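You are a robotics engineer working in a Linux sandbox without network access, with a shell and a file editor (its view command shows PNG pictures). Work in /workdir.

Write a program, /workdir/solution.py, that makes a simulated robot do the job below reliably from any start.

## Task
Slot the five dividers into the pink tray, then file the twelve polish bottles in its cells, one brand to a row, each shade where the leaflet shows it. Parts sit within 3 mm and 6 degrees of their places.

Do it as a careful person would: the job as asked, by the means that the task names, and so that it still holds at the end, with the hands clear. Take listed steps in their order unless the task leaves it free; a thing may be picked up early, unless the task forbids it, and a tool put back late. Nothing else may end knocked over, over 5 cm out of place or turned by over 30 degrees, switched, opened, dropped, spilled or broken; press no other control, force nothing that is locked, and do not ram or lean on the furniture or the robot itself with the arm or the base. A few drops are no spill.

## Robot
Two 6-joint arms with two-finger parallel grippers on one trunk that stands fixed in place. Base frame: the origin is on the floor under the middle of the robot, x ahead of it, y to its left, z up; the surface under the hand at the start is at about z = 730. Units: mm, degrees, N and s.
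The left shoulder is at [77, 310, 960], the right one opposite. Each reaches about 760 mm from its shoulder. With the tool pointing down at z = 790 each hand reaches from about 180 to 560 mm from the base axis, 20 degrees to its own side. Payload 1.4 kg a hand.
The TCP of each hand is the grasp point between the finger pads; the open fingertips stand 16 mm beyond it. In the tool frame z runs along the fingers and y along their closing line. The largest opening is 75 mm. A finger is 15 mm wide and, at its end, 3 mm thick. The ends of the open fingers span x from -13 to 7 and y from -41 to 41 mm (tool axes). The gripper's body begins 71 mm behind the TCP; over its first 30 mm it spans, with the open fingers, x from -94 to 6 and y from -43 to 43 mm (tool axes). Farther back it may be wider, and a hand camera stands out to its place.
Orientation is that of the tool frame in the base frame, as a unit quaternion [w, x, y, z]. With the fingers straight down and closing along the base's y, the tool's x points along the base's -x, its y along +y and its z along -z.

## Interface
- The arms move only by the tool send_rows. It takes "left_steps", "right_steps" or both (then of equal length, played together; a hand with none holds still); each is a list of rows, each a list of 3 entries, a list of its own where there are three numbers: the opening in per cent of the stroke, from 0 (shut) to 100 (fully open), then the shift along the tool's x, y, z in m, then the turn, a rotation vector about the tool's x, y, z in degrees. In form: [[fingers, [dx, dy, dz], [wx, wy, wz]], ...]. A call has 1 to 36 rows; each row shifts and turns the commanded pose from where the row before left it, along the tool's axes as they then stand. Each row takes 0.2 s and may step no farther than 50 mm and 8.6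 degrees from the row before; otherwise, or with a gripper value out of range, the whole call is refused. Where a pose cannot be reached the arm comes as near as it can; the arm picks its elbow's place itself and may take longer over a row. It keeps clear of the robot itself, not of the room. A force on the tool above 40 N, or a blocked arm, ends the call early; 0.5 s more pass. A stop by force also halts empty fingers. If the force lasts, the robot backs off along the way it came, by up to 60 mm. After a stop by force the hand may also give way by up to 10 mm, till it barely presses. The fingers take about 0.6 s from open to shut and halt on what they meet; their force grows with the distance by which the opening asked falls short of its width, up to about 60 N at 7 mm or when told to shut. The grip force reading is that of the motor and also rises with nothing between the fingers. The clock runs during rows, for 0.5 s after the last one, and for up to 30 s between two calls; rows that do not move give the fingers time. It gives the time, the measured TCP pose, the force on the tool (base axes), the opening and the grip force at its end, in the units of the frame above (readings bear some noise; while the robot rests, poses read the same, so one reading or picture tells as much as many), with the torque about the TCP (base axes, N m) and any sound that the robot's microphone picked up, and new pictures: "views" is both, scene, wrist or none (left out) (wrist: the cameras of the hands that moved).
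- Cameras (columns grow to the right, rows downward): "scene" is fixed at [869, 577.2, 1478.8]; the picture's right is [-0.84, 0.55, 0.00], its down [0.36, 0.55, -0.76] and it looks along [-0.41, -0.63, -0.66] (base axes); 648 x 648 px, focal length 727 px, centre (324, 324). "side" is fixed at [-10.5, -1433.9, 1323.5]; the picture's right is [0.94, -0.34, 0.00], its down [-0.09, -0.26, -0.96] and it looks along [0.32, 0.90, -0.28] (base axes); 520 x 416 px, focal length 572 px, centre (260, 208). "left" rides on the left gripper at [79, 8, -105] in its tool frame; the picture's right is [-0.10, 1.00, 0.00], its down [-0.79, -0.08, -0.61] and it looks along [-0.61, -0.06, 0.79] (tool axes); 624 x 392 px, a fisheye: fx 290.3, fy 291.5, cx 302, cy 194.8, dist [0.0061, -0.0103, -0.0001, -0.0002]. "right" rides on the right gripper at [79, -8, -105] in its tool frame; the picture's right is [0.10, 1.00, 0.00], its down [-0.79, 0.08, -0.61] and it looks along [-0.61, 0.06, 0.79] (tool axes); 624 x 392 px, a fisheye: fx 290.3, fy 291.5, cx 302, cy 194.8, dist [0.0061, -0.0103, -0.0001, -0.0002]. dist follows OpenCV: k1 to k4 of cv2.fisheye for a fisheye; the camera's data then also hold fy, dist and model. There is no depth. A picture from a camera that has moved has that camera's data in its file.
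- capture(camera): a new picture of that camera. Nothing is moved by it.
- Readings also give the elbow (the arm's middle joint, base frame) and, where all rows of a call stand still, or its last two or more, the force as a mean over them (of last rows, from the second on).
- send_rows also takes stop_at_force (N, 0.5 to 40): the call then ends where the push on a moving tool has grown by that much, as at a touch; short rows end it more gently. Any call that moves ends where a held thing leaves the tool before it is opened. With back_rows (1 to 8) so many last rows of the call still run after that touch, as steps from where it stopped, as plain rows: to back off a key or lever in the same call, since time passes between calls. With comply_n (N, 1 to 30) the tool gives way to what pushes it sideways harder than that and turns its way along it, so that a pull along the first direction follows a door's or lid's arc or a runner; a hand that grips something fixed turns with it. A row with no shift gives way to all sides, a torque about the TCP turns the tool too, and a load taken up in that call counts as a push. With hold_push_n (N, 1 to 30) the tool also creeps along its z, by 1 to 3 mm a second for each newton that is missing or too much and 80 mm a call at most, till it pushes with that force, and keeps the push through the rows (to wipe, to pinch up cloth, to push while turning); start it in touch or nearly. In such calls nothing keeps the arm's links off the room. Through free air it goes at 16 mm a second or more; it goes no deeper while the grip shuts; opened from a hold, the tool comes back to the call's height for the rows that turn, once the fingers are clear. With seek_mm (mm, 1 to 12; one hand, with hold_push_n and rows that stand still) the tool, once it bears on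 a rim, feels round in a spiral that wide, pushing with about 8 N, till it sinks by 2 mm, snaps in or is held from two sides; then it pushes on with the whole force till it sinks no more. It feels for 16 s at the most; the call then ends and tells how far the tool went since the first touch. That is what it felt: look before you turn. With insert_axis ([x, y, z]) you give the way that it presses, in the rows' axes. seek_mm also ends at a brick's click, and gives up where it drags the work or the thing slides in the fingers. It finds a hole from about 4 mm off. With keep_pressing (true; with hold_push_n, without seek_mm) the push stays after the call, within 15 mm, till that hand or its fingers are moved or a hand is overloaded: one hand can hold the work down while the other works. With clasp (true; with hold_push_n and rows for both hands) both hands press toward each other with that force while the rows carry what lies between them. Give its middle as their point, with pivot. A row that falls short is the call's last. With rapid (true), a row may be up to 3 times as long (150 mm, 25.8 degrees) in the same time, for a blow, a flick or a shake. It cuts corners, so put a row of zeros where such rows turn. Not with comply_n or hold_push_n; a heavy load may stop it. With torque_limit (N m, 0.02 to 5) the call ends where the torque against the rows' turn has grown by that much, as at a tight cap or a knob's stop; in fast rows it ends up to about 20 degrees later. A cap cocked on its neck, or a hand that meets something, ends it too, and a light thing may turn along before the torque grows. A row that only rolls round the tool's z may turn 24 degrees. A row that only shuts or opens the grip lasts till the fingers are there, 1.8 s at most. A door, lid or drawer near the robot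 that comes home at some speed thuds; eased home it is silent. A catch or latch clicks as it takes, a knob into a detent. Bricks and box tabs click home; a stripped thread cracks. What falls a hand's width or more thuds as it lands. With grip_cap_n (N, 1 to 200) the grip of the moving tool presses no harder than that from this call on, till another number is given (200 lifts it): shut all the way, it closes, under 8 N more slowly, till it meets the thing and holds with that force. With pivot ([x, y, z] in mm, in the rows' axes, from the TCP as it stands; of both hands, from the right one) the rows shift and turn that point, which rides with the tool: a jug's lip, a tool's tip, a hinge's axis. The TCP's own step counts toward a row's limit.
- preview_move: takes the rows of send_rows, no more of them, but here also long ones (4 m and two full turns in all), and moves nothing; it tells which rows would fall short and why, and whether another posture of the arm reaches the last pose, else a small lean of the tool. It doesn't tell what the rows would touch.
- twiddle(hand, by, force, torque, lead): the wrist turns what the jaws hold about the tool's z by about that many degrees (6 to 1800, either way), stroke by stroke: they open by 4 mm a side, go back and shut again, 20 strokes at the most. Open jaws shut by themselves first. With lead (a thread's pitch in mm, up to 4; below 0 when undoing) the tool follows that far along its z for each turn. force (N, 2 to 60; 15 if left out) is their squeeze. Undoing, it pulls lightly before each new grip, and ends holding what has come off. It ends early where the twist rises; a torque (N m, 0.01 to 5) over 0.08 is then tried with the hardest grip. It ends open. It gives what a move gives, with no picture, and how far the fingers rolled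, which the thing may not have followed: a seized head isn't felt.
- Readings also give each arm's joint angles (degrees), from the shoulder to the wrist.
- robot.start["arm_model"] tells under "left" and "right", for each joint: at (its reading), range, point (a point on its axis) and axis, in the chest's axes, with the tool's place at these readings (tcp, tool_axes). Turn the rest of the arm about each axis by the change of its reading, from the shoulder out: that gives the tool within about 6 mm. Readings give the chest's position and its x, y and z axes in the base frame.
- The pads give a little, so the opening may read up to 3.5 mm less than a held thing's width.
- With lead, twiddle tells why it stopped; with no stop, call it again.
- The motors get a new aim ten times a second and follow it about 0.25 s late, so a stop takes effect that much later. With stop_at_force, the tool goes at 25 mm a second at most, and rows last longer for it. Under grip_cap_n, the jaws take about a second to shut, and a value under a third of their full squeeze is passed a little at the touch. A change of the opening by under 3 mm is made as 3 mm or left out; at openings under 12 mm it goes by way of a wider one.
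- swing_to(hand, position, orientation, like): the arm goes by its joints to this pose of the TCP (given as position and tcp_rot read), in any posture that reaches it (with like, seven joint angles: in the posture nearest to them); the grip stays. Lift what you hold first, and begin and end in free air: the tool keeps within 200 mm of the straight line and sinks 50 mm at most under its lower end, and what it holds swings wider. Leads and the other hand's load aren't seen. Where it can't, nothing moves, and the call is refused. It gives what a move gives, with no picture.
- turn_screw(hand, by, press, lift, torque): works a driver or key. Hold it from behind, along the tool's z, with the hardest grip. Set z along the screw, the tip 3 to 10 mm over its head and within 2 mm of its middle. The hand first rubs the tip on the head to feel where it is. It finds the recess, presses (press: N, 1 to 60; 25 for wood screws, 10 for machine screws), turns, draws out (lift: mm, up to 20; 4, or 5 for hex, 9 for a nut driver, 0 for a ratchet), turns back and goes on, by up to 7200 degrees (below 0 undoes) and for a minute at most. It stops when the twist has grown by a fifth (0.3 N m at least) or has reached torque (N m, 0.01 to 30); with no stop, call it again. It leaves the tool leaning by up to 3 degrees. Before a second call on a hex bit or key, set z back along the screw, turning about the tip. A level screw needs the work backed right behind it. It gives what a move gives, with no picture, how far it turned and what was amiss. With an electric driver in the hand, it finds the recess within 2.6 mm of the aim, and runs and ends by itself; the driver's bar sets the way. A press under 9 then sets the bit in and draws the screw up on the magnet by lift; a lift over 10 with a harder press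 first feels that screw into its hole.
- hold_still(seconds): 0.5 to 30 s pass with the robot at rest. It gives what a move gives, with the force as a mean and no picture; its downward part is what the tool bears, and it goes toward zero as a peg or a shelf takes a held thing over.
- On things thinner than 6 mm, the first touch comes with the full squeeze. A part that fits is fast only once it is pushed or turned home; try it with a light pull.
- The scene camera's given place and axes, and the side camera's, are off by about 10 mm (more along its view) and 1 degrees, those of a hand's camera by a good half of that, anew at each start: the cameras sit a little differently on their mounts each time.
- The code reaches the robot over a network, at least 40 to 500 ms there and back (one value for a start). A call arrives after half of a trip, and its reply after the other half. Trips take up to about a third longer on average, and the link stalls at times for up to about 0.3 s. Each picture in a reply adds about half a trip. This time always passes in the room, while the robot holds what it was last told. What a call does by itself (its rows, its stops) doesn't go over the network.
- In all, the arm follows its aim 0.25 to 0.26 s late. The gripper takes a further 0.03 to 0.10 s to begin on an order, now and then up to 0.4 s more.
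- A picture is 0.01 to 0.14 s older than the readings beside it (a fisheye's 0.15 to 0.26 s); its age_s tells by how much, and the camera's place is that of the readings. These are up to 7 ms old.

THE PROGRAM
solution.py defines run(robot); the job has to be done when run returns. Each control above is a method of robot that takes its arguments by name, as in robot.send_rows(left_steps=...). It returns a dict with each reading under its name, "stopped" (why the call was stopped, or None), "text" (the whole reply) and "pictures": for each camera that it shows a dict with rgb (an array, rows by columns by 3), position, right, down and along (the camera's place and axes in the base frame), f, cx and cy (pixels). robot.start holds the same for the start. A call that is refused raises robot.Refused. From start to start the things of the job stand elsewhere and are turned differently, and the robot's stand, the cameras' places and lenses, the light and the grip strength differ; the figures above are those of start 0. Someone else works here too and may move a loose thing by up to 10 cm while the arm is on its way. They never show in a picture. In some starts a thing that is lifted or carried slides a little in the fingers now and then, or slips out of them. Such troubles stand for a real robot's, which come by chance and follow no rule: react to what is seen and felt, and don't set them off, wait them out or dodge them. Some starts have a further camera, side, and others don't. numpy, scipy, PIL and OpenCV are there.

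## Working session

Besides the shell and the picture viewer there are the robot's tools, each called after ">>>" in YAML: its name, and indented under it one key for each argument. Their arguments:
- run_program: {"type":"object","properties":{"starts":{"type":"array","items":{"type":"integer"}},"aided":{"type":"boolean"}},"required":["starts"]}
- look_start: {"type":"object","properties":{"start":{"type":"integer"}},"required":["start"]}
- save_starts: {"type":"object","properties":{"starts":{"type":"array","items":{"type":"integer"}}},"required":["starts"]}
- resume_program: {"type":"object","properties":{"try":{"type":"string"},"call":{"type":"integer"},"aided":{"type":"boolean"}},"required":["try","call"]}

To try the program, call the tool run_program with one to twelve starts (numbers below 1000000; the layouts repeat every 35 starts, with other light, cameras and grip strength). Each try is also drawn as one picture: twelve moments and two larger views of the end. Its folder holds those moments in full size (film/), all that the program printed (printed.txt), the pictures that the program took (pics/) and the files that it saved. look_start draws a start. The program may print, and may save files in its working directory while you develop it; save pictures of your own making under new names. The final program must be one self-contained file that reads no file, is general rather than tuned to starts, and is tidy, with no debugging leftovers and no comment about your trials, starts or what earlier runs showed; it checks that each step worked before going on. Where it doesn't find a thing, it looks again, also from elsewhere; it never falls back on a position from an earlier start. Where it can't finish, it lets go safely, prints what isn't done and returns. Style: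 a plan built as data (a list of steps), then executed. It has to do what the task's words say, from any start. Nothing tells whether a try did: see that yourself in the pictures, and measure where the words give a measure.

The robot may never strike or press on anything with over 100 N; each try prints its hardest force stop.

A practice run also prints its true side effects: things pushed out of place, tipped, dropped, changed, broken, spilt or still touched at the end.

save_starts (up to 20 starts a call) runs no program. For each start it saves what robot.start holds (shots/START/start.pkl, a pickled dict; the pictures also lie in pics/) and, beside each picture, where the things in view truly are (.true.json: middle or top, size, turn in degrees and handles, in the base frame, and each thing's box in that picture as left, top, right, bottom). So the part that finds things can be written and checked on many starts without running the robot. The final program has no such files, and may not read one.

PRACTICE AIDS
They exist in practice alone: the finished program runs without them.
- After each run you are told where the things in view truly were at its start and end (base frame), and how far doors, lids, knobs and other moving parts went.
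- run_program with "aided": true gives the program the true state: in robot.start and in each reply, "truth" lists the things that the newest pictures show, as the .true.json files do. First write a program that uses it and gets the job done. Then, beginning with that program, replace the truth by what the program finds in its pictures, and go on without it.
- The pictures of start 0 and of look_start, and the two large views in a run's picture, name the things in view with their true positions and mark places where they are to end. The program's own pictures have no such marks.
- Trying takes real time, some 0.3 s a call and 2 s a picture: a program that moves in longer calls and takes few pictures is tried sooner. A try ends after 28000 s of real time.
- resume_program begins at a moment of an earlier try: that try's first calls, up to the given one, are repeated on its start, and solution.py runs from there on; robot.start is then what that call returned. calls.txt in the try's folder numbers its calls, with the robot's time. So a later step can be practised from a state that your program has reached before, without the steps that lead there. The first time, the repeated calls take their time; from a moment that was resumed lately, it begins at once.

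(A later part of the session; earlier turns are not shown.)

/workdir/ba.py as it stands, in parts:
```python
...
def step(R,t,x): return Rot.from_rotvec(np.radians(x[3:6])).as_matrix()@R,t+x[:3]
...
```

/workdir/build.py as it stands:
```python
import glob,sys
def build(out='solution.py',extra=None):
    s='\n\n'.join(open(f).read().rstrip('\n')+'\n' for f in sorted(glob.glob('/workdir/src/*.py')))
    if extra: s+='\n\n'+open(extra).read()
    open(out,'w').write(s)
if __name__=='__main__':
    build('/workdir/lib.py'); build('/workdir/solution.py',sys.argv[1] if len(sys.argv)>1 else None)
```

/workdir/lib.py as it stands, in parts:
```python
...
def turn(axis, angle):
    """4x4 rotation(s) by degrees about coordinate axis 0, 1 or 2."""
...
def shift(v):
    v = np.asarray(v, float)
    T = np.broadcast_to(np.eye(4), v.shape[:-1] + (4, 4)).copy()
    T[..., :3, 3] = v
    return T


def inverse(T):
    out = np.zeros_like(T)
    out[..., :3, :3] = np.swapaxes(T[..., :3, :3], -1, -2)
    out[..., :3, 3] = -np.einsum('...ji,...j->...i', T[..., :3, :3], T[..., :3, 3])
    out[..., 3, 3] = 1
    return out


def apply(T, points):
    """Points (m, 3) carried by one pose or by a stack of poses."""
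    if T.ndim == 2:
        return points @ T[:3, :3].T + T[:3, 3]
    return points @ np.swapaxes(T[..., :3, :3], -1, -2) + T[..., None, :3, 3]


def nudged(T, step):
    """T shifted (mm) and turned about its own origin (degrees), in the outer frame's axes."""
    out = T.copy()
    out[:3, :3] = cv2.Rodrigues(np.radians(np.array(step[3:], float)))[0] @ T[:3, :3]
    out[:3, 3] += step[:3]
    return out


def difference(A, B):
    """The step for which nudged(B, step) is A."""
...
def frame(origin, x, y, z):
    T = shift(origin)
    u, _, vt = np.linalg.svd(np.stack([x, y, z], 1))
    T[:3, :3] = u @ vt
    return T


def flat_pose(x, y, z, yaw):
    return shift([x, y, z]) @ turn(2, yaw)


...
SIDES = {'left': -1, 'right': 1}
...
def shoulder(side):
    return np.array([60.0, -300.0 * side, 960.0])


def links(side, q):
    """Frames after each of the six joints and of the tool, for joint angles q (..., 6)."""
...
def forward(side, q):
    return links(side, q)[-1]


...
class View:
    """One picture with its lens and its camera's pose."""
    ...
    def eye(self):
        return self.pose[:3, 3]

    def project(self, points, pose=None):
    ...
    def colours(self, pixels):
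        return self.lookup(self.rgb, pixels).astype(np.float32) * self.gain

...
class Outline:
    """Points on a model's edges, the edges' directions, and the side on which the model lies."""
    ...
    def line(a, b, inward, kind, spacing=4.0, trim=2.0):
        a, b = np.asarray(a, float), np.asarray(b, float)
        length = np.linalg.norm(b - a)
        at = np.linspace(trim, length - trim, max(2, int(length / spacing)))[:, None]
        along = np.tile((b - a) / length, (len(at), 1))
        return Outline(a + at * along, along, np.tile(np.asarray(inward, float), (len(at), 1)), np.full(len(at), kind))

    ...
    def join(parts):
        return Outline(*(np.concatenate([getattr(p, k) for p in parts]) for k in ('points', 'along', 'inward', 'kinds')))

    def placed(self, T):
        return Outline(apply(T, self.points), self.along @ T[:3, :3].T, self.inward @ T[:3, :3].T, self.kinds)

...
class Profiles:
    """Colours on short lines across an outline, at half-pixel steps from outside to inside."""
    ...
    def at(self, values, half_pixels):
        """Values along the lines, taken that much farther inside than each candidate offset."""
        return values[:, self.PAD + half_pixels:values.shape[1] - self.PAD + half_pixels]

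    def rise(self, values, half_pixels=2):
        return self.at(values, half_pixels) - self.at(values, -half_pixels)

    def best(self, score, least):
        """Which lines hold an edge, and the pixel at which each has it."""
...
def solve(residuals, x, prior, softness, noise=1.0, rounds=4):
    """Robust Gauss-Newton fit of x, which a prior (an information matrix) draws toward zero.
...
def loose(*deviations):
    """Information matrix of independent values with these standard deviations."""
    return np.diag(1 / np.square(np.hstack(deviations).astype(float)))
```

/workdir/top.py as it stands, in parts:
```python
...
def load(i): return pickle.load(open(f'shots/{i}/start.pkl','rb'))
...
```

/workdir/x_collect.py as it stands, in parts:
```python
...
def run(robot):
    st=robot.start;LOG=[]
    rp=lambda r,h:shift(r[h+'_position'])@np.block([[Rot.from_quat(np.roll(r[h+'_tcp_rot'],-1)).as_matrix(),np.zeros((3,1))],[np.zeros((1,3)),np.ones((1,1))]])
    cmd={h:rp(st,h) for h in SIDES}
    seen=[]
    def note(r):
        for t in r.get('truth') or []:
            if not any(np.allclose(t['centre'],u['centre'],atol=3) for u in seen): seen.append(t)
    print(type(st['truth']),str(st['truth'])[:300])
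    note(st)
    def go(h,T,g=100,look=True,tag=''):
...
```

View /workdir/v/a.png

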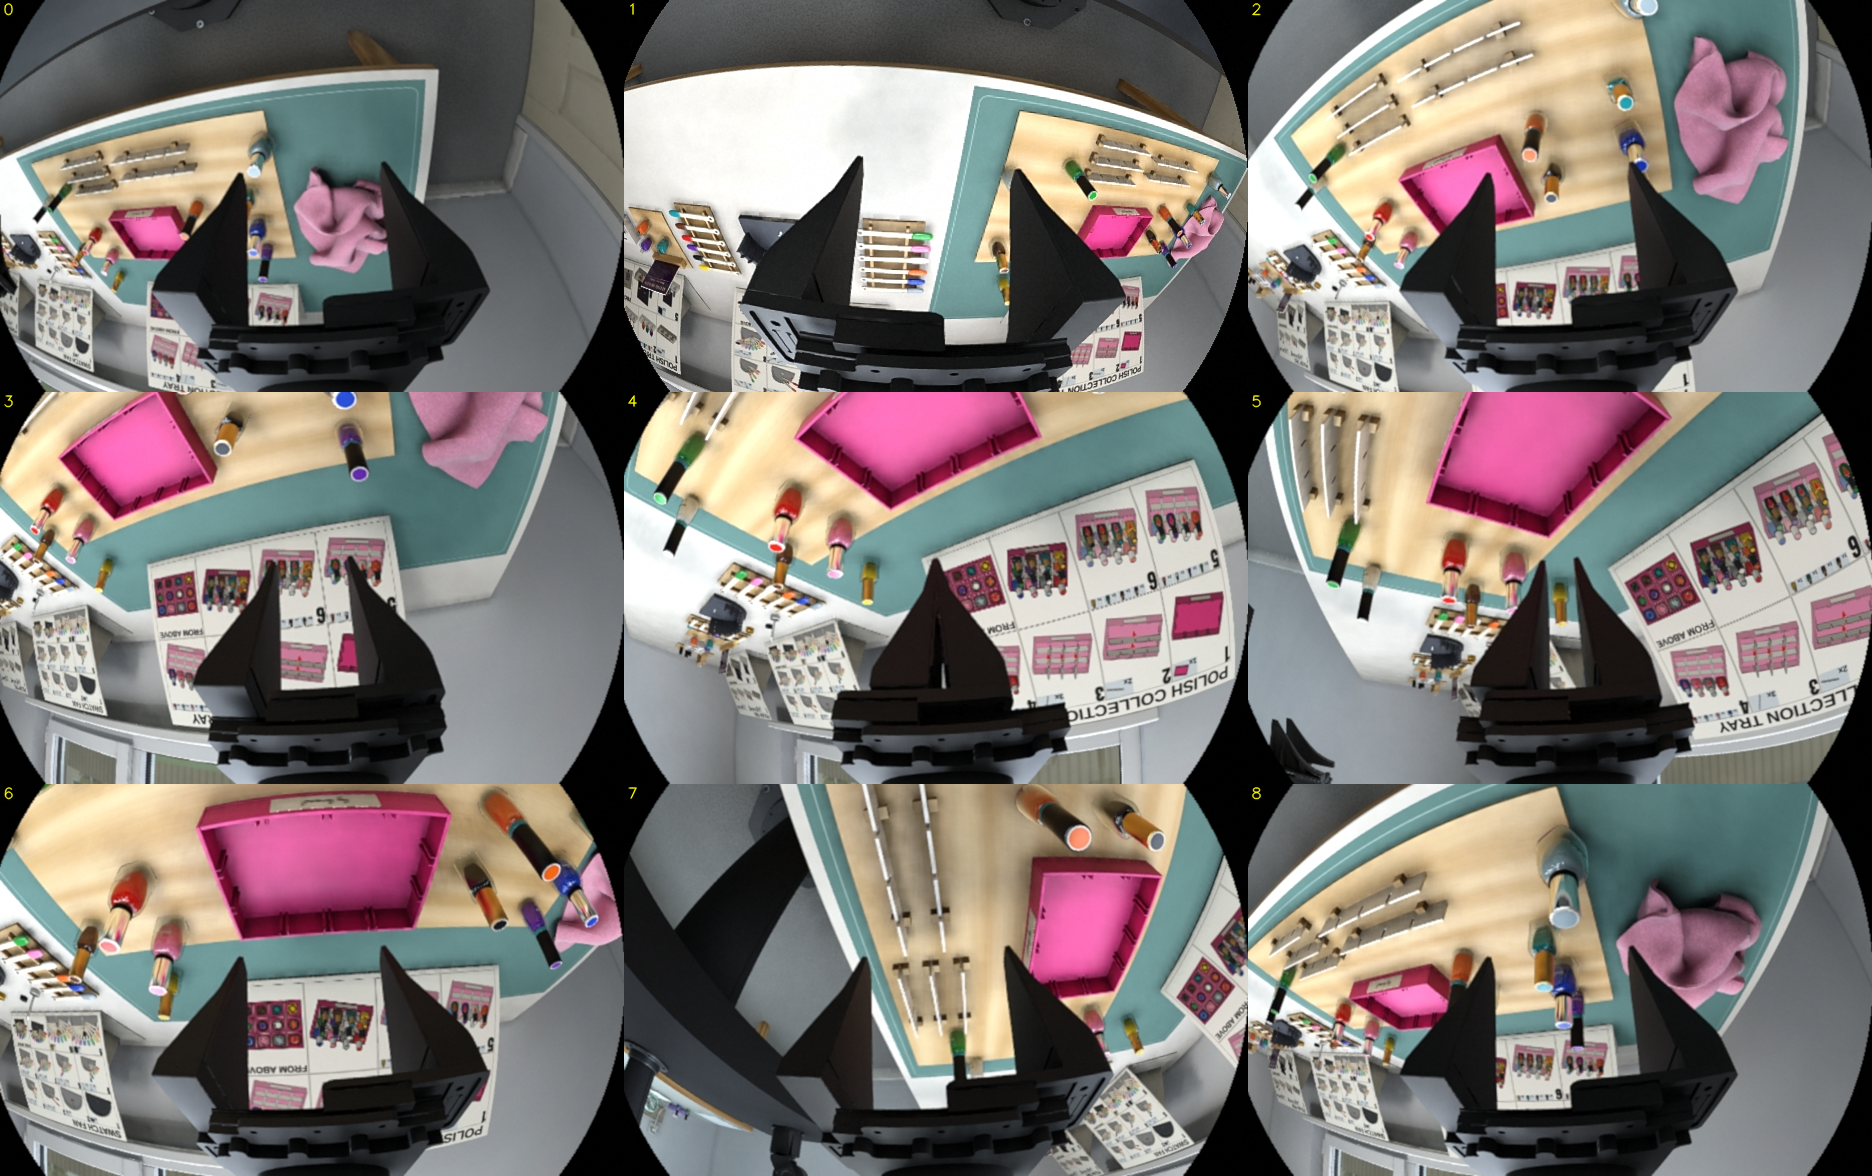

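```bash
cd /workdir && cat > src/c_board.py <<'E'
# ---------------------------------------------------------- board and tray

MAT_TOP, BOARD_TOP = 730.0, 736.0
BOARD_HALF = np.array([160.0, 290.0])
TRAY_HALF, TRAY_HEIGHT, TRAY_WALL, TRAY_FLOOR = np.array([62.85, 83.3]), 29.2, 2.6, 3.5
CORNERS = np.array([[-1, -1], [1, -1], [1, 1], [-1, 1]])
FACES = np.array([[0, -1, 0], [1, 0, 0], [0, 1, 0], [-1, 0, 0]])


def tints(colours):
    """Logarithms of red and of blue over green."""
    log = np.log(colours.astype(np.float32) + 6)
    return log[..., 0] - log[..., 1], log[..., 2] - log[..., 1]


def is_pink(colours):
    red, blue = tints(colours)
    return (red > 0.5) & (blue > 0.12) & (red > blue)


def is_wood(colours):
    red, blue = tints(colours)
    return (red > -0.02) & (red < 0.42) & (blue < -0.08) & (blue > -0.75) & (colours[..., 0] > 70)


def is_mat(colours):
    red, blue = tints(colours)
    return (red < -0.12) & (red > -0.6) & (np.abs(blue) < 0.2) & (colours[..., 1] > 45)


def corner(half, k, z):
    return np.r_[CORNERS[k % 4] * half, z]


def facing(half, eye):
    return [FACES[k] @ (eye - corner(half, k, 0)) > 0 for k in range(4)]


def board_outline(board, eye):
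    faces = facing(BOARD_HALF, apply(inverse(board), eye))
    heights = [MAT_TOP - BOARD_TOP if seen else 0 for seen in faces]
    return Outline.join([Outline.line(corner(BOARD_HALF, k, z), corner(BOARD_HALF, k + 1, z), -FACES[k], 'board', 6)
                         for k, z in enumerate(heights)]).placed(board)


def tray_outline(tray, eye):
    """The tray's edges that can be seen from the eye, in the tray's frame."""
    faces = facing(TRAY_HALF, apply(inverse(tray), eye))
    inner = TRAY_HALF - TRAY_WALL
    lines = []
    for k, out in enumerate(FACES):
        if faces[k]:
            edges = [(TRAY_HALF, 0, Z, 'tray'), (TRAY_HALF, TRAY_HEIGHT, -out, 'rim')]
        else:
            edges = [(TRAY_HALF, TRAY_HEIGHT, -out, 'tray'), (inner, TRAY_HEIGHT, out, 'rim')]
        lines += [Outline.line(corner(half, k, z), corner(half, k + 1, z), inward, kind, 3, 4)
                  for half, z, inward, kind in edges]
        if faces[k] != faces[k - 1]:
            inward = -FACES[k - 1] if faces[k] else -out
            lines.append(Outline.line(corner(TRAY_HALF, k, 0), corner(TRAY_HALF, k, TRAY_HEIGHT), inward, 'tray', 3, 3))
    return Outline.join(lines)


def match_board_edges(view, outline, reach):
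    """For board and tray edges: which are found in the picture, at which pixels, and their normals."""
    lines = Profiles(view, outline, reach)
    c = lines.colours
    pink, wood, mat = is_pink(c), is_wood(c), is_mat(c)
    scores = {'board': lines.rise(c[..., 0] - 0.76 * c[..., 1]) * lines.at(wood, 5) * lines.at(mat, -5),
              'tray': lines.rise(0.4 * c[..., 0] - c[..., 1]) * lines.at(pink, 5) * lines.at(wood | mat, -5),
              'rim': lines.rise(c[..., 0]) * lines.at(pink, 0) * lines.at(pink, -4) * (reach < 4)}
    score = sum(s * (outline.kinds == kind)[:, None] for kind, s in scores.items())
    found, pixels = lines.best(score, 10)
    return found, pixels[found], lines.normals[found]


def slid(pose, step):
    """A pose moved over the table by x, y and yaw."""
    return nudged(pose, np.r_[step[:2], 0, 0, 0, step[2]])


def fit_view(view, board, tray, prior, reaches):
    """Fit the camera's pose and the tray's place to the edges of board and tray.

    Returns their nine changes, the information on these, and the counts of matching edge points."""
    guess, x = view.pose, np.zeros(9)
    for reach in reaches:
        view.pose, placed = nudged(guess, x[:6]), slid(tray, x[6:])
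        fixed, moving = board_outline(board, view.eye), tray_outline(placed, view.eye)
        found, pixels, normals = match_board_edges(view, Outline.join([fixed, moving.placed(placed)]), reach)
        fixed, moving = fixed.points[found[:len(fixed.points)]], moving.points[found[len(fixed.points):]]

        def residuals(x):
            points = np.vstack([fixed, apply(slid(tray, x[6:]), moving)])
            return ((view.project(points, nudged(guess, x[:6])) - pixels) * normals).sum(1)

        x, information, left = solve(residuals, x, prior, max(0.4, reach / 6), noise=max(0.7, reach / 4), rounds=3)
    view.pose = guess
    close = np.abs(left) < 1
    return x, information - prior, (close[:len(fixed)].sum(), close[len(fixed):].sum())
E
python3 build.py && cat > t2.py <<'E'
import pickle,sys,time
from lib import *
np.set_printoptions(precision=2,suppress=True,linewidth=200)
from scipy.spatial.transform import Rotation as Rot
out={}
for s in (101,102,105,110,111,124):
    D=pickle.load(open(f'runs/008_start{s}/log.pkl','rb'))
    o=np.array(min(t['centre'] for t in D['truth'] if t['name']=='long divider'))
    board=flat_pose(o[0]+125,o[1]-70,736,0);tray=flat_pose(o[0]+185,o[1]-70,736,0)
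    corr={}
    t0=time.time()
    for i,l in enumerate(D['log']):
        h=l['h'];v=View(l['r']['pictures'][h]);v.read=v.pose.copy()
        if h in corr: v.pose=v.read@corr[h]
        x,I,n=fit_view(v,board,tray,loose([12]*3,[3]*3,[1,1,.3]),[30,20,12,8,5,3,2,2] if h not in corr else [16,10,6,4,2.5,2])
        P=nudged(v.pose,x[:6])
        if min(n)>60: corr[h]=inverse(v.read)@P
        d=difference(inverse(v.read)@P,np.eye(4))
        out.setdefault(s,[]).append(dict(h=h,P=P,read=v.read,I=I,x=x,n=n,q=np.array(l['r'][h+'_joint angles'])[[0,1,3,4,5,6]],qc=l['qc'],q0=l['q0'],tag=l['tag'],r={k:a for k,a in l['r'].items() if k!='pictures'}))
        if s==101: print(i,h[0],l['tag'],n,d,x[6:])
    print(s,time.time()-t0,np.median([a['x'][6:] for a in out[s]],0))
pickle.dump(out,open('poses.pkl','wb'))
E
python3 t2.py
```

```text
0 l park (np.int64(213), np.int64(238)) [ 18.47  -8.72 -17.55  -2.36  -2.81   0.21] [-1.12  0.46 -0.05]
1 r park (np.int64(204), np.int64(257)) [6.11 4.35 1.07 0.51 2.24 1.1 ] [-1.06 -0.7   0.04]
2 l survey (np.int64(208), np.int64(233)) [ 16.31  -4.55 -17.64  -1.2   -2.8    0.32] [-0.19 -0.09  0.03]
3 l survey (np.int64(111), np.int64(301)) [ 15.63  -1.84 -19.21  -1.01  -2.79   0.76] [-0.29 -1.15 -0.05]
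4 l tray (np.int64(110), np.int64(233)) [ 18.04  -6.18 -20.96  -0.46  -2.63   0.88] [ 0.38 -0.28  0.02]
5 l tray (np.int64(106), np.int64(244)) [ 13.46  -9.33 -25.    -1.14  -2.6    1.28] [ 0.52  0.58 -0.23]
6 l tray (np.int64(78), np.int64(394)) [ 19.48  -2.28 -11.57   0.23  -2.66   0.79] [ 0.29 -0.59 -0.01]
7 l div (np.int64(142), np.int64(282)) [ -1.59 -13.16 -23.13  -1.38  -1.54   1.7 ] [-0.08 -0.32  0.05]
8 l bottle (np.int64(204), np.int64(266)) [ 15.44  -5.85 -20.8   -1.69  -3.     0.63] [-1.17 -0.43 -0.03]
9 l bottle (np.int64(81), np.int64(355)) [ 16.68   5.1  -13.4   -0.27  -3.77  -0.04] [-0.08 -0.38 -0.05]
10 l bottle (np.int64(179), np.int64(195)) [ 14.88  -8.49 -24.13  -1.79  -2.18   0.92] [0.02 0.45 0.  ]
11 l bottle (np.int64(83), np.int64(353)) [ 19.11   0.12 -16.22  -0.71  -3.03   0.04] [-0.09 -0.6  -0.03]
12 l bottle (np.int64(176), np.int64(222)) [ 16.56  -7.4  -18.49  -1.13  -2.33   0.47] [-0.18 -0.52 -0.03]
13 l bottle (np.int64(126), np.int64(256)) [ 17.67  -2.36 -15.63  -0.73  -2.99   0.48] [-0.14 -0.49 -0.04]
14 l bottle (np.int64(115), np.int64(260)) [ 17.2   -5.3  -18.37  -1.21  -2.83   0.62] [-0.46 -0.7  -0.1 ]
15 l bottle (np.int64(101), np.int64(183)) [ 16.85   4.48 -11.65   0.14  -3.32   0.15] [ 0.26 -0.13 -0.04]
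16 l bottle (np.int64(119), np.int64(352)) [ 15.51  -6.74 -23.3   -1.69  -2.39   1.09] [-0.29 -0.64 -0.12]
17 l bottle (np.int64(90), np.int64(172)) [ 21.19   1.   -14.17  -0.37  -3.19   0.28] [ 0.23 -0.27 -0.09]
18 r survey (np.int64(185), np.int64(293)) [-1.72 10.39  6.07  2.13  1.69  0.85] [ 0.08 -0.2  -0.01]
19 r survey (np.int64(116), np.int64(316)) [3.3  5.16 4.57 2.11 1.64 0.38] [ 0.14  1.18 -0.07]
20 r tray (np.int64(91), np.int64(170)) [-8.11  0.25  9.49  2.47  1.79  0.42] [0.8  0.28 0.  ]
21 r tray (np.int64(63), np.int64(248)) [-1.81  0.71  8.19  2.64  1.85 -0.55] [0.89 0.39 0.06]
22 r tray (np.int64(122), np.int64(275)) [-12.08   1.41  12.13   1.18   2.24   1.84] [ 1.35 -0.37  0.05]
23 r div (np.int64(148), np.int64(318)) [-14.5    3.99   9.69   0.25   2.18   1.72] [-0.09  0.13  0.  ]
24 r bottle (np.int64(132), np.int64(254)) [1.93 6.97 3.43 2.55 1.4  0.17] [-0.26 -0.34  0.09]
25 r bottle (np.int64(149), np.int64(272)) [-2.87  8.69  7.42  1.93  1.63  0.96] [ 0.19 -0.28 -0.01]
26 r bottle (np.int64(84), np.int64(348)) [3.53 4.1  4.31 2.08 1.81 0.44] [-0.48 -0.45  0.1 ]
27 r bottle (np.int64(169), np.int64(79)) [-2.02  7.11  6.42  0.67  1.8   1.21] [ 0.5  -0.88 -0.04]
28 r bottle (np.int64(77), np.int64(332)) [-0.24  4.42  3.55  2.58  1.12 -0.04] [ 0.45 -0.71 -0.1 ]
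29 r bottle (np.int64(103), np.int64(245)) [-1.18  7.74  5.77  1.94  1.98  0.64] [0.04 0.67 0.01]
30 r bottle (np.int64(69), np.int64(115)) [ 2.57  2.53  0.63  2.73  1.54 -0.11] [ 0.65 -0.22  0.06]
31 r bottle (np.int64(104), np.int64(363)) [0.45 4.51 8.   1.78 2.   0.94] [ 0.51 -1.14 -0.05]
32 r bottle (np.int64(95), np.int64(242)) [-1.97  1.96  6.38  2.35  1.61  0.4 ] [ 0.58 -0.44  0.05]
33 r bottle (np.int64(100), np.int64(373)) [-2.39  3.04 11.5   1.56  2.1   1.08] [ 0.61 -0.01  0.06]
34 r bottle (np.int64(46), np.int64(39)) [-0.37 -0.98 -2.12  2.51  1.77 -0.41] [ 0.36 -0.11  0.01]
35 r bottle (np.int64(96), np.int64(354)) [-0.88  1.79  9.77  1.64  2.06  1.21] [ 0.45 -1.05  0.06]
101 1.310626745223999 [ 0.11 -0.33 -0.01]
102 1.3345484733581543 [ 0.15 -0.06 -0.  ]
105 1.2798058986663818 [-0.06 -0.11 -0.02]
110 1.230299711227417 [ 0.03  0.   -0.02]
111 1.1738135814666748 [ 0.2  -0.28 -0.03]
124 1.294358491897583 [ 0.12 -0.21  0.  ]
```

```bash
cd /workdir && cat > t3.py <<'E'
# global fit of dimensions and lens corrections (Schur complement over camera poses)
import pickle,sys,time,lib
from lib import *
np.set_printoptions(precision=2,suppress=True,linewidth=200)
PO=pickle.load(open('poses.pkl','rb'))
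names=['bhx','bhy','tx','ty','thx','thy','H','wall','matz']
g0=np.array([160,290,60,0,62.85,83.3,29.2,2.6,730.])
V=[]
for s in PO:
    D=pickle.load(open(f'runs/008_start{s}/log.pkl','rb'))
    o=np.array(min(t['centre'] for t in D['truth'] if t['name']=='long divider'))
    for l,a in zip(D['log'],PO[s]):
        v=View(l['r']['pictures'][l['h']]);v.pose=a['P'];v.f0=v.focal.copy();v.c0=v.centre.copy();v.d0=np.array(v.dist)
        if min(a['n'])>40: V.append((v,o,(s,l['h'])))
cams=sorted({c for _,_,c in V});NL=4
def setg(g):
    lib.BOARD_HALF[:]=g[:2];lib.TRAY_HALF[:]=g[4:6];lib.TRAY_HEIGHT=g[6];lib.TRAY_WALL=g[7];lib.MAT_TOP=g[8]
def outline(g,o,eye):
    setg(g);board=flat_pose(o[0]+125,o[1]-70,736,0);tray=board@shift([g[2],g[3],0])
    return Outline.join([board_outline(board,eye),tray_outline(tray,eye).placed(tray)])
_line=Outline.line
def line(a,b,inward,kind,spacing=4,trim=2):
    L=np.linalg.norm(np.array(b)-a);n=80 if kind=='board' else (8 if L<40 else 45)
    return _line(a,b,inward,kind,L/(n+.5),trim)
Outline.line=staticmethod(line)
def setl(v,e): v.focal=v.f0+e[0];v.centre=v.c0+e[1:3];v.dist=v.d0+[e[3]/100,0,0,0]
G=np.r_[g0,np.zeros(NL*len(cams))];ng=len(g0)
lens=float(sys.argv[1])
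for it in range(4):
    H=np.diag(np.r_[np.full(ng,1/25),np.full(NL*len(cams),1/lens**2)]);b=H@(G-np.r_[g0,np.zeros(NL*len(cams))]);back=[];res=[];kinds=[]
    for v,o,c in V:
        k=ng+NL*cams.index(c);g=G[:ng];e=G[k:k+NL];setl(v,e)
        ol=outline(g,o,v.eye);found,px,n=match_board_edges(v,ol,2.5)
        f=lambda P,pose:((v.project(P,pose)-px)*n).sum(1)
        P=ol.points[found];r=f(P,v.pose)
        Jp=np.stack([(f(P,nudged(v.pose,d))-r)/.01 for d in .01*np.eye(6)],1)
        Jg=[]
        for d in .01*np.eye(ng):
            o2=outline(g+d,o,v.eye);Jg.append((f(o2.points[found],v.pose)-r)/.01 if len(o2.points)==len(found) else 0*r)
        for d in .01*np.eye(NL): setl(v,e+d);Jg.append((f(P,v.pose)-r)/.01)
        setl(v,e);Jg=np.stack(Jg,1);w=1/(1+(r/.4)**2)/.5**2;ix=np.r_[:ng,k:k+NL]
        A=np.linalg.inv(Jp.T@(Jp*w[:,None])+1e-4*np.eye(6));B=Jp.T@(Jg*w[:,None]);bp=Jp.T@(w*r)
        H[np.ix_(ix,ix)]+=Jg.T@(Jg*w[:,None])-B.T@A@B;b[ix]+=Jg.T@(w*r)-B.T@A@bp;back.append((A,B,bp,ix));res.append(r);kinds.append(ol.kinds[found])
    d=-np.linalg.solve(H,b);G+=d
    for (v,o,c),(A,B,bp,ix) in zip(V,back): v.pose=nudged(v.pose,-A@(bp+B@d[ix]))
    res=np.concatenate(res);kinds=np.concatenate(kinds)
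    print(it,np.median(abs(res)).round(3),{k:(np.median(res[kinds==k]).round(2),np.median(abs(res[kinds==k])).round(2)) for k in('board','tray','rim')},dict(zip(names,G[:ng].round(2).tolist())))
for c,e in zip(cams,G[ng:].reshape(-1,NL)): print(c,e)
E
python3 t3.py 0.001; python3 t3.py 3
```

```text
0 0.202 {'board': (np.float64(0.0), np.float64(0.08)), 'tray': (np.float64(-0.03), np.float64(0.28)), 'rim': (np.float64(-0.1), np.float64(0.37))} {'bhx': 159.94, 'bhy': 290.14, 'tx': 60.14, 'ty': -0.22, 'thx': 62.85, 'thy': 83.37, 'H': 29.11, 'wall': 2.54, 'matz': 732.37}
1 0.149 {'board': (np.float64(0.01), np.float64(0.08)), 'tray': (np.float64(-0.02), np.float64(0.19)), 'rim': (np.float64(-0.02), np.float64(0.21))} {'bhx': 159.87, 'bhy': 290.13, 'tx': 60.16, 'ty': -0.27, 'thx': 62.85, 'thy': 83.4, 'H': 29.07, 'wall': 2.53, 'matz': 733.15}
2 0.145 {'board': (np.float64(0.01), np.float64(0.09)), 'tray': (np.float64(-0.03), np.float64(0.18)), 'rim': (np.float64(-0.01), np.float64(0.19))} {'bhx': 159.84, 'bhy': 290.11, 'tx': 60.17, 'ty': -0.28, 'thx': 62.85, 'thy': 83.4, 'H': 29.05, 'wall': 2.52, 'matz': 733.44}
3 0.144 {'board': (np.float64(0.01), np.float64(0.09)), 'tray': (np.float64(-0.03), np.float64(0.18)), 'rim': (np.float64(0.0), np.float64(0.18))} {'bhx': 159.82, 'bhy': 290.1, 'tx': 60.17, 'ty': -0.29, 'thx': 62.84, 'thy': 83.41, 'H': 29.04, 'wall': 2.51, 'matz': 733.55}
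(101, 'left') [ 0.  0.  0. -0.]
(101, 'right') [ 0.  0. -0. -0.]
(102, 'left') [-0.  0.  0. -0.]
(102, 'right') [-0.  0. -0. -0.]
(105, 'left') [ 0.  0. -0. -0.]
(105, 'right') [0. 0. 0. 0.]
(110, 'left') [ 0. -0. -0. -0.]
(110, 'right') [ 0.  0. -0.  0.]
(111, 'left') [-0.  0. -0. -0.]
(111, 'right') [ 0.  0. -0.  0.]
(124, 'left') [-0.  0.  0. -0.]
(124, 'right') [ 0.  0. -0.  0.]
0 0.202 {'board': (np.float64(0.0), np.float64(0.08)), 'tray': (np.float64(-0.03), np.float64(0.28)), 'rim': (np.float64(-0.1), np.float64(0.37))} {'bhx': 159.96, 'bhy': 290.1, 'tx': 60.09, 'ty': -0.19, 'thx': 62.86, 'thy': 83.36, 'H': 29.08, 'wall': 2.54, 'matz': 732.23}
1 0.146 {'board': (np.float64(0.0), np.float64(0.08)), 'tray': (np.float64(-0.02), np.float64(0.19)), 'rim': (np.float64(-0.02), np.float64(0.21))} {'bhx': 159.93, 'bhy': 290.13, 'tx': 60.1, 'ty': -0.25, 'thx': 62.87, 'thy': 83.39, 'H': 29.04, 'wall': 2.53, 'matz': 733.06}
2 0.143 {'board': (np.float64(0.01), np.float64(0.08)), 'tray': (np.float64(-0.03), np.float64(0.18)), 'rim': (np.float64(-0.01), np.float64(0.19))} {'bhx': 159.9, 'bhy': 290.11, 'tx': 60.1, 'ty': -0.26, 'thx': 62.87, 'thy': 83.39, 'H': 29.02, 'wall': 2.52, 'matz': 733.34}
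3 0.142 {'board': (np.float64(0.01), np.float64(0.09)), 'tray': (np.float64(-0.03), np.float64(0.18)), 'rim': (np.float64(-0.0), np.float64(0.18))} {'bhx': 159.89, 'bhy': 290.09, 'tx': 60.09, 'ty': -0.27, 'thx': 62.87, 'thy': 83.39, 'H': 29.01, 'wall': 2.52, 'matz': 733.47}
(101, 'left') [ 0.53  0.39 -0.08 -0.13]
(101, 'right') [ 0.24  0.53 -2.39 -0.22]
(102, 'left') [ 0.19  0.14 -0.14 -0.07]
(102, 'right') [-0.18  0.87 -1.88 -0.11]
(105, 'left') [ 1.21  0.37 -0.9  -0.38]
(105, 'right') [ 0.29  3.27  0.36 -0.02]
(110, 'left') [ 0.44  0.33 -1.24 -0.17]
(110, 'right') [ 0.49  2.12 -0.47 -0.18]
(111, 'left') [ 0.52 -0.11 -1.15 -0.29]
(111, 'right') [ 0.35  0.65 -2.45 -0.18]
(124, 'left') [ 0.31  0.37 -0.24 -0.17]
(124, 'right') [-0.07  1.21 -1.3  -0.08]
```

```bash
cd /workdir && sed -i 's/np.array(\[62.85, 83.3\]), 29.2, 2.6, 3.5/np.array([62.9, 83.4]), 29.0, 2.5, 3.0/; s/heights = \[MAT_TOP - BOARD_TOP if seen else 0 for seen in faces\]/heights = [(MAT_TOP - BOARD_TOP) \/ 2 if seen else 0 for seen in faces]/' src/c_board.py && python3 build.py && sed -i 's/\[1,1,.3\]/[.1,.1,.03]/' t2.py && python3 t2.py | tail -6 && cat > t4.py <<'E'
import pickle,sys,time,lib
from lib import *
from scipy.optimize import least_squares
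np.set_printoptions(precision=2,suppress=True,linewidth=220)
from scipy.spatial.transform import Rotation as Rot
PO=pickle.load(open('poses.pkl','rb'))
def rp(r,h): 
    T=shift(r[h+'_position']);T[:3,:3]=Rot.from_quat(np.roll(r[h+'_tcp_rot'],-1)).as_matrix();return T
def torques(s,q):
    L=links(s,q);axes=[L[0][:3,2]*s,L[1][:3,1],L[2][:3,1],L[3][:3,1],-s*L[4][:3,0],-s*L[5][:3,2]]
    ms=[(1,1.5,apply(L[1],np.array([0,0,132.]))),(2,1.0,apply(L[2],np.array([120,0,50.]))),(3,.45,apply(L[3],np.array([0,0,-50.]))),(4,.4,apply(L[4],np.array([0,0,-30.]))),(5,.7,apply(L[6],np.array([-35,0,-80.])))]
    return np.array([sum(m*np.cross(p-L[j][:3,3],-Z)@axes[j] for k,m,p in ms if k>=j)*9.81e-3 for j in range(6)])
def fit(A,h,use):
    s=SIDES[h]
    mount=inverse(forward(s,A[0]['q']))@A[0]['read']
    for a in A:
        a['tau']=torques(s,a['q']);a['dir']=np.sign(a['qc']-a['q']);a['S']=np.linalg.cholesky(np.linalg.inv(np.linalg.inv(a['I'][:6,:6]+1e-3*np.eye(6))+np.diag([.2]*3+[.05]*3)**2)).T
        a['mount']=inverse(forward(s,a['q']))@a['read']
    sd=np.r_[[3]*6,[5]*3,[1]*3,[5]*3,[1]*3,[.5]*6,[.5]*6,[.5]*6]*np.repeat([u or 1e-4 for u in use],6)
    def pred(x,a):
        q=a['q']+x[:6]+x[18:24]*a['tau']+x[24:30]*a['dir']+x[30:36]*np.tanh(a['tau']/.05)
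        return nudged(shift(shoulder(s)),x[12:18])@shift(-shoulder(s))@forward(s,q)@nudged(a['mount'],x[6:12])
    f=lambda u:np.concatenate([a['S']@difference(pred(u*sd,a),a['P']) for a in A]+[u])
    r=least_squares(f,np.zeros(36),loss='soft_l1');x=r.x*sd
    tc=inverse(A[0]['mount'])
    E=np.array([difference(pred(x,a)@tc,a['P']@tc) for a in A])
    return x,E,r.cost
if __name__=='__main__':
  for use in eval(sys.argv[1]):
    EE=[];c=0;print('use',use)
    for s in PO:
        for h in SIDES:
            A=[a for a in PO[s] if a['h']==h and min(a['n'])>50]
            x,E,cost=fit(A,h,use);EE.append(E);c+=cost
            if len(sys.argv)>2: print(s,h[0],*[x[6*k:6*k+6] for k in range(6) if use[k]],round(cost))
    print(np.sqrt((np.vstack(EE)**2).mean(0)),c)
E
python3 t4.py "[(1,1,0,0,0,0),(1,1,1,0,0,0),(1,1,0,1,0,0),(1,1,1,1,0,0),(1,1,1,1,1,0),(1,1,1,1,0,1)]"
```

```text
101 1.2341110706329346 [ 0.02 -0.01 -0.  ]
102 1.192138433456421 [ 0.02 -0.   -0.  ]
105 1.2025432586669922 [ 0.01 -0.   -0.  ]
110 1.2309396266937256 [ 0.01 -0.   -0.  ]
111 1.1658215522766113 [ 0.02 -0.01  0.  ]
124 1.2405967712402344 [ 0.01 -0.01  0.  ]
use (1, 1, 0, 0, 0, 0)
[4.2  3.3  1.61 0.3  0.39 0.24] 5057.828730494675
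use (1, 1, 1, 0, 0, 0)
[1.88 1.56 1.19 0.14 0.33 0.21] 2163.791777706189
use (1, 1, 0, 1, 0, 0)
[4.14 3.18 1.27 0.28 0.4  0.24] 4733.899649308369
use (1, 1, 1, 1, 0, 0)
[1.87 1.42 1.11 0.12 0.31 0.2 ] 1952.0882726864018
use (1, 1, 1, 1, 1, 0)
[1.8  1.16 1.03 0.11 0.31 0.15] 1316.8491121271272
use (1, 1, 1, 1, 0, 1)
[1.83 1.42 1.13 0.12 0.32 0.2 ] 1895.7623207771144
```

```bash
cd /workdir && python3 t4.py "[(1,1,1,1,1,1)]" v
```

```text
use (1, 1, 1, 1, 1, 1)
101 l [-0.68  0.55  1.2  -1.5  -2.2  -2.35] [  8.97  -1.97 -13.94   0.45   0.03   0.42] [-1.86 14.03 -1.26  0.15 -1.59  0.07] [-0.    0.05 -0.04  0.23  0.08 -0.  ] [-0.13 -0.04  0.02  0.   -0.08 -0.04] [ 0.    0.01  0.03  0.03  0.02 -0.  ] 58
101 r [-0.47 -0.3  -0.68  2.63 -1.76 -1.2 ] [-0.84 -6.21  0.44 -0.24  0.08  0.23] [ 9.3  14.3  -5.13 -0.26 -0.37 -0.05] [-0.    0.04  0.02  0.06 -0.44 -0.  ] [-0.14 -0.06 -0.01 -0.02 -0.07 -0.04] [-0.   -0.01 -0.02  0.17  0.02 -0.06] 80
102 l [ 1.29 -0.24 -1.29  4.75  3.86 -0.51] [ 3.49  0.52 -8.64 -0.17 -0.55  0.01] [  8.09  11.11 -12.86   0.08  -0.24  -0.13] [ 0.    0.03 -0.15  0.33  0.11 -0.  ] [-0.18  0.03  0.03 -0.05 -0.1  -0.09] [ 0.   -0.01 -0.03  0.27  0.07 -0.  ] 159
102 r [-0.22 -0.33  0.65  1.31 -1.51 -3.81] [-3.65 -2.34 -1.07 -0.05 -0.23 -0.05] [ 4.34 14.56 -5.02 -0.12 -0.88 -0.02] [-0.    0.07 -0.13  0.29 -0.16 -0.  ] [-0.12 -0.05 -0.02 -0.04 -0.04 -0.03] [ 0.   -0.01  0.02  0.02  0.04 -0.09] 63
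105 l [ 0.12  1.77 -1.8   2.83 -0.89  0.15] [ 2.25  0.15  2.73  0.36 -0.67 -0.11] [ 6.5  18.35 -4.61 -0.   -1.62 -0.01] [-0.    0.02  0.11 -0.1   0.82 -0.  ] [-0.13 -0.01  0.08 -0.07 -0.14 -0.03] [-0.    0.04 -0.04  0.14 -0.02 -0.03] 189
105 r [-0.28 -0.09  0.42 -1.71 -0.83  2.98] [ 6.02 -0.71 -9.81 -0.05 -0.04  0.35] [-6.61 12.96  0.74 -0.13 -0.63 -0.03] [ 0.    0.06 -0.07  0.2  -0.11  0.  ] [-0.13 -0.01  0.03  0.02 -0.06 -0.01] [ 0.   -0.    0.01  0.1   0.04  0.  ] 85
110 l [0.12 0.09 0.08 0.82 0.75 0.73] [-6.08  4.07 -1.08  0.45  0.12 -0.37] [ 3.65 14.53 -3.23 -0.06 -0.8  -0.01] [ 0.    0.05  0.01  0.09 -0.19  0.01] [-0.14 -0.06  0.   -0.03 -0.13 -0.06] [-0.    0.    0.    0.07  0.02  0.21] 51
110 r [ 0.42 -0.19 -0.47 -1.15  1.96 -1.75] [ 0.55 -2.15  2.69  0.58 -0.15  0.  ] [-1.77 19.45  1.19 -0.05 -0.53  0.05] [ 0.    0.04  0.23 -0.19 -0.17  0.  ] [-0.15 -0.05 -0.03 -0.04 -0.08 -0.05] [ 0.   -0.01 -0.01  0.1   0.06  0.06] 44
111 l [ 0.18  0.88 -0.51  1.01  0.89 -1.71] [ 4.22 -1.79 -7.29 -0.35  0.16  0.38] [ 2.71 13.09 -1.77 -0.08 -1.06 -0.02] [-0.    0.03  0.04  0.09 -0.39 -0.  ] [-0.14 -0.02  0.02 -0.03 -0.1  -0.06] [-0.    0.02 -0.01  0.13  0.05 -0.07] 73
111 r [-0.34  0.08 -0.38  0.85 -1.02  2.96] [-5.68  2.33  6.36 -0.03  0.16 -0.01] [ 2.26 13.85 -3.29 -0.32 -0.92 -0.04] [-0.    0.05  0.07 -0.01  0.11 -0.  ] [-0.16 -0.04 -0.   -0.02 -0.03 -0.01] [ 0.    0.   -0.01  0.    0.04 -0.06] 70
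124 l [-0.08  0.41 -0.02 -3.97 -1.03 -1.48] [-0.44  1.23 -0.95  0.11  0.21  0.03] [-13.67  15.67   7.75   0.09  -1.3    0.01] [0.   0.06 0.15 0.19 0.02 0.  ] [-0.14  0.04  0.02 -0.03 -0.13 -0.09] [-0.    0.01 -0.    0.04  0.06  0.07] 108
124 r [-0.14  0.13  1.43 -2.19 -0.06 -0.4 ] [ 3.49 -1.99 -9.47 -0.59  0.44  0.16] [-12.04  12.2   -1.9    0.08  -1.24  -0.02] [-0.    0.13 -0.44  0.33  0.06  0.02] [-0.17  0.02  0.01 -0.11 -0.14 -0.04] [-0.    0.    0.04 -0.04 -0.07  0.43] 303
[1.79 1.16 1.02 0.11 0.31 0.15] 1281.6145557294012
```

```bash
cd /workdir && sed -i 's/o\[1\]-70/o[1]-85/g' t2.py t3.py && python3 t2.py | tail -1 && cat > t5.py <<'E'
import pickle,sys,time,lib
from lib import *
from t4 import torques,PO
from scipy.optimize import least_squares
np.set_printoptions(precision=2,suppress=True,linewidth=220)
SD=dict(off=[3]*6,mount=[5]*3+[.7]*3,base=[5]*3+[1]*3,sag=[.5]*6,dirn=[.2]*6,gs=[.5]*6,scale=[2]*6,quad=[1]*6,link=[3]*6,sin2=[.5]*6,cos2=[.5]*6,tilt=[.5]*6)
def fit(A,h,use):
    s=SIDES[h]
    for a in A:
        a['tau']=torques(s,a['q']);a['dir']=np.sign(a['qc']-a['q']);a['S']=np.linalg.cholesky(np.linalg.inv(np.linalg.inv(a['I'][:6,:6]+1e-3*np.eye(6))+np.diag([.2]*3+[.05]*3)**2)).T
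        a['mount']=inverse(forward(s,a['q']))@a['read']
    sd=np.concatenate([SD[u] for u in use]);z=np.zeros(6)
    Q=np.array([a['q'] for a in A]);TAU=np.array([a['tau'] for a in A]);DIR=np.array([a['dir'] for a in A]);M=np.array([a['mount'] for a in A]);U=(Q-Q.mean(0))/57.3
    def pred(x):
        p={k:z for k in SD};p.update({u:x[6*i:6*i+6] for i,u in enumerate(use)})
        q=Q+p['off']+p['sag']*TAU+p['dirn']*DIR+p['gs']*np.tanh(TAU/.05)+p['scale']*U+p['quad']*U*U+p['sin2']*np.sin(np.radians(2*Q))+p['cos2']*np.cos(np.radians(2*Q))
        L=links(s,q);l=p['link'];t=p['tilt']
        mv=[L[0]]+[inverse(a)@b for a,b in zip(L,L[1:])]
        T=mv[0]@shift([l[0],l[1],0])@turn(0,t[0])@mv[1]@shift([0,0,l[2]])@turn(0,t[1])@turn(2,t[2])@mv[2]@shift([l[3],0,0])@turn(0,t[3])@turn(2,t[4])@mv[3]@shift([0,0,l[4]])@mv[4]@shift([l[5],0,0])@turn(1,t[5])@mv[5]@mv[6]
        return nudged(shift(shoulder(s)),p['base'])@shift(-shoulder(s))@T@M@nudged(np.eye(4),p['mount'])
    f=lambda u:np.concatenate([a['S']@difference(P,a['P']) for a,P in zip(A,pred(u*sd))]+[u])
    r=least_squares(f,np.zeros(len(sd)),loss='soft_l1',max_nfev=12);x=r.x*sd
    tc=inverse(A[0]['mount'])
    E=np.array([difference(P@tc,a['P']@tc) for a,P in zip(A,pred(x))])
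    return x,E,r.cost
if __name__=='__main__':
  for use in sys.argv[2:]:
    use=use.split(',');EE=[];c=0;print('use',use)
    for s in PO:
        for h in SIDES:
            A=[a for a in PO[s] if a['h']==h and min(a['n'])>50]
            x,E,cost=fit(A,h,use);EE.append(E);c+=cost
            if sys.argv[1]!='q': print(s,h[0],*x.reshape(-1,6),round(cost))
            if sys.argv[1]==f'{s}{h[0]}':
                for a,e in zip(A,E): print('   ',a['tag'],a['n'][0],a['n'][1],a['q'],a['dir'],e,np.sqrt(np.diag(np.linalg.inv(a['S'].T@a['S']))))
    print(np.sqrt((np.vstack(EE)**2).mean(0)),np.median(abs(np.vstack(EE)),0),c)
E
B=off,mount,base,sag,dirn; python3 t5.py q $B $B,scale $B,link $B,tilt $B,scale,quad off,mount,dirn,scale,quad,sag
```

```text
124 1.2877991199493408 [ 0.01 -0.01  0.  ]
use ['off', 'mount', 'base', 'sag', 'dirn']
[2.41 1.88 1.89 0.21 0.44 0.21] [0.8  0.81 0.47 0.09 0.15 0.08] 3107.412631674694
use ['off', 'mount', 'base', 'sag', 'dirn', 'scale']
[1.83 1.37 0.94 0.19 0.35 0.21] [0.69 0.73 0.44 0.08 0.13 0.08] 2118.082505836873
use ['off', 'mount', 'base', 'sag', 'dirn', 'link']
[2.21 1.83 1.63 0.2  0.36 0.2 ] [0.7  0.76 0.4  0.08 0.14 0.07] 2723.2358669180658
use ['off', 'mount', 'base', 'sag', 'dirn', 'tilt']
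[2.25 1.76 1.6  0.2  0.39 0.2 ] [0.74 0.74 0.33 0.08 0.15 0.07] 2783.2317479748444
use ['off', 'mount', 'base', 'sag', 'dirn', 'scale', 'quad']
[1.8  1.39 0.96 0.19 0.36 0.2 ] [0.72 0.63 0.44 0.07 0.13 0.07] 2076.7897015863427
use ['off', 'mount', 'dirn', 'scale', 'quad', 'sag']
[2.42 1.66 1.27 0.27 0.48 0.23] [0.88 0.82 0.61 0.14 0.19 0.12] 3059.8878791896673
```

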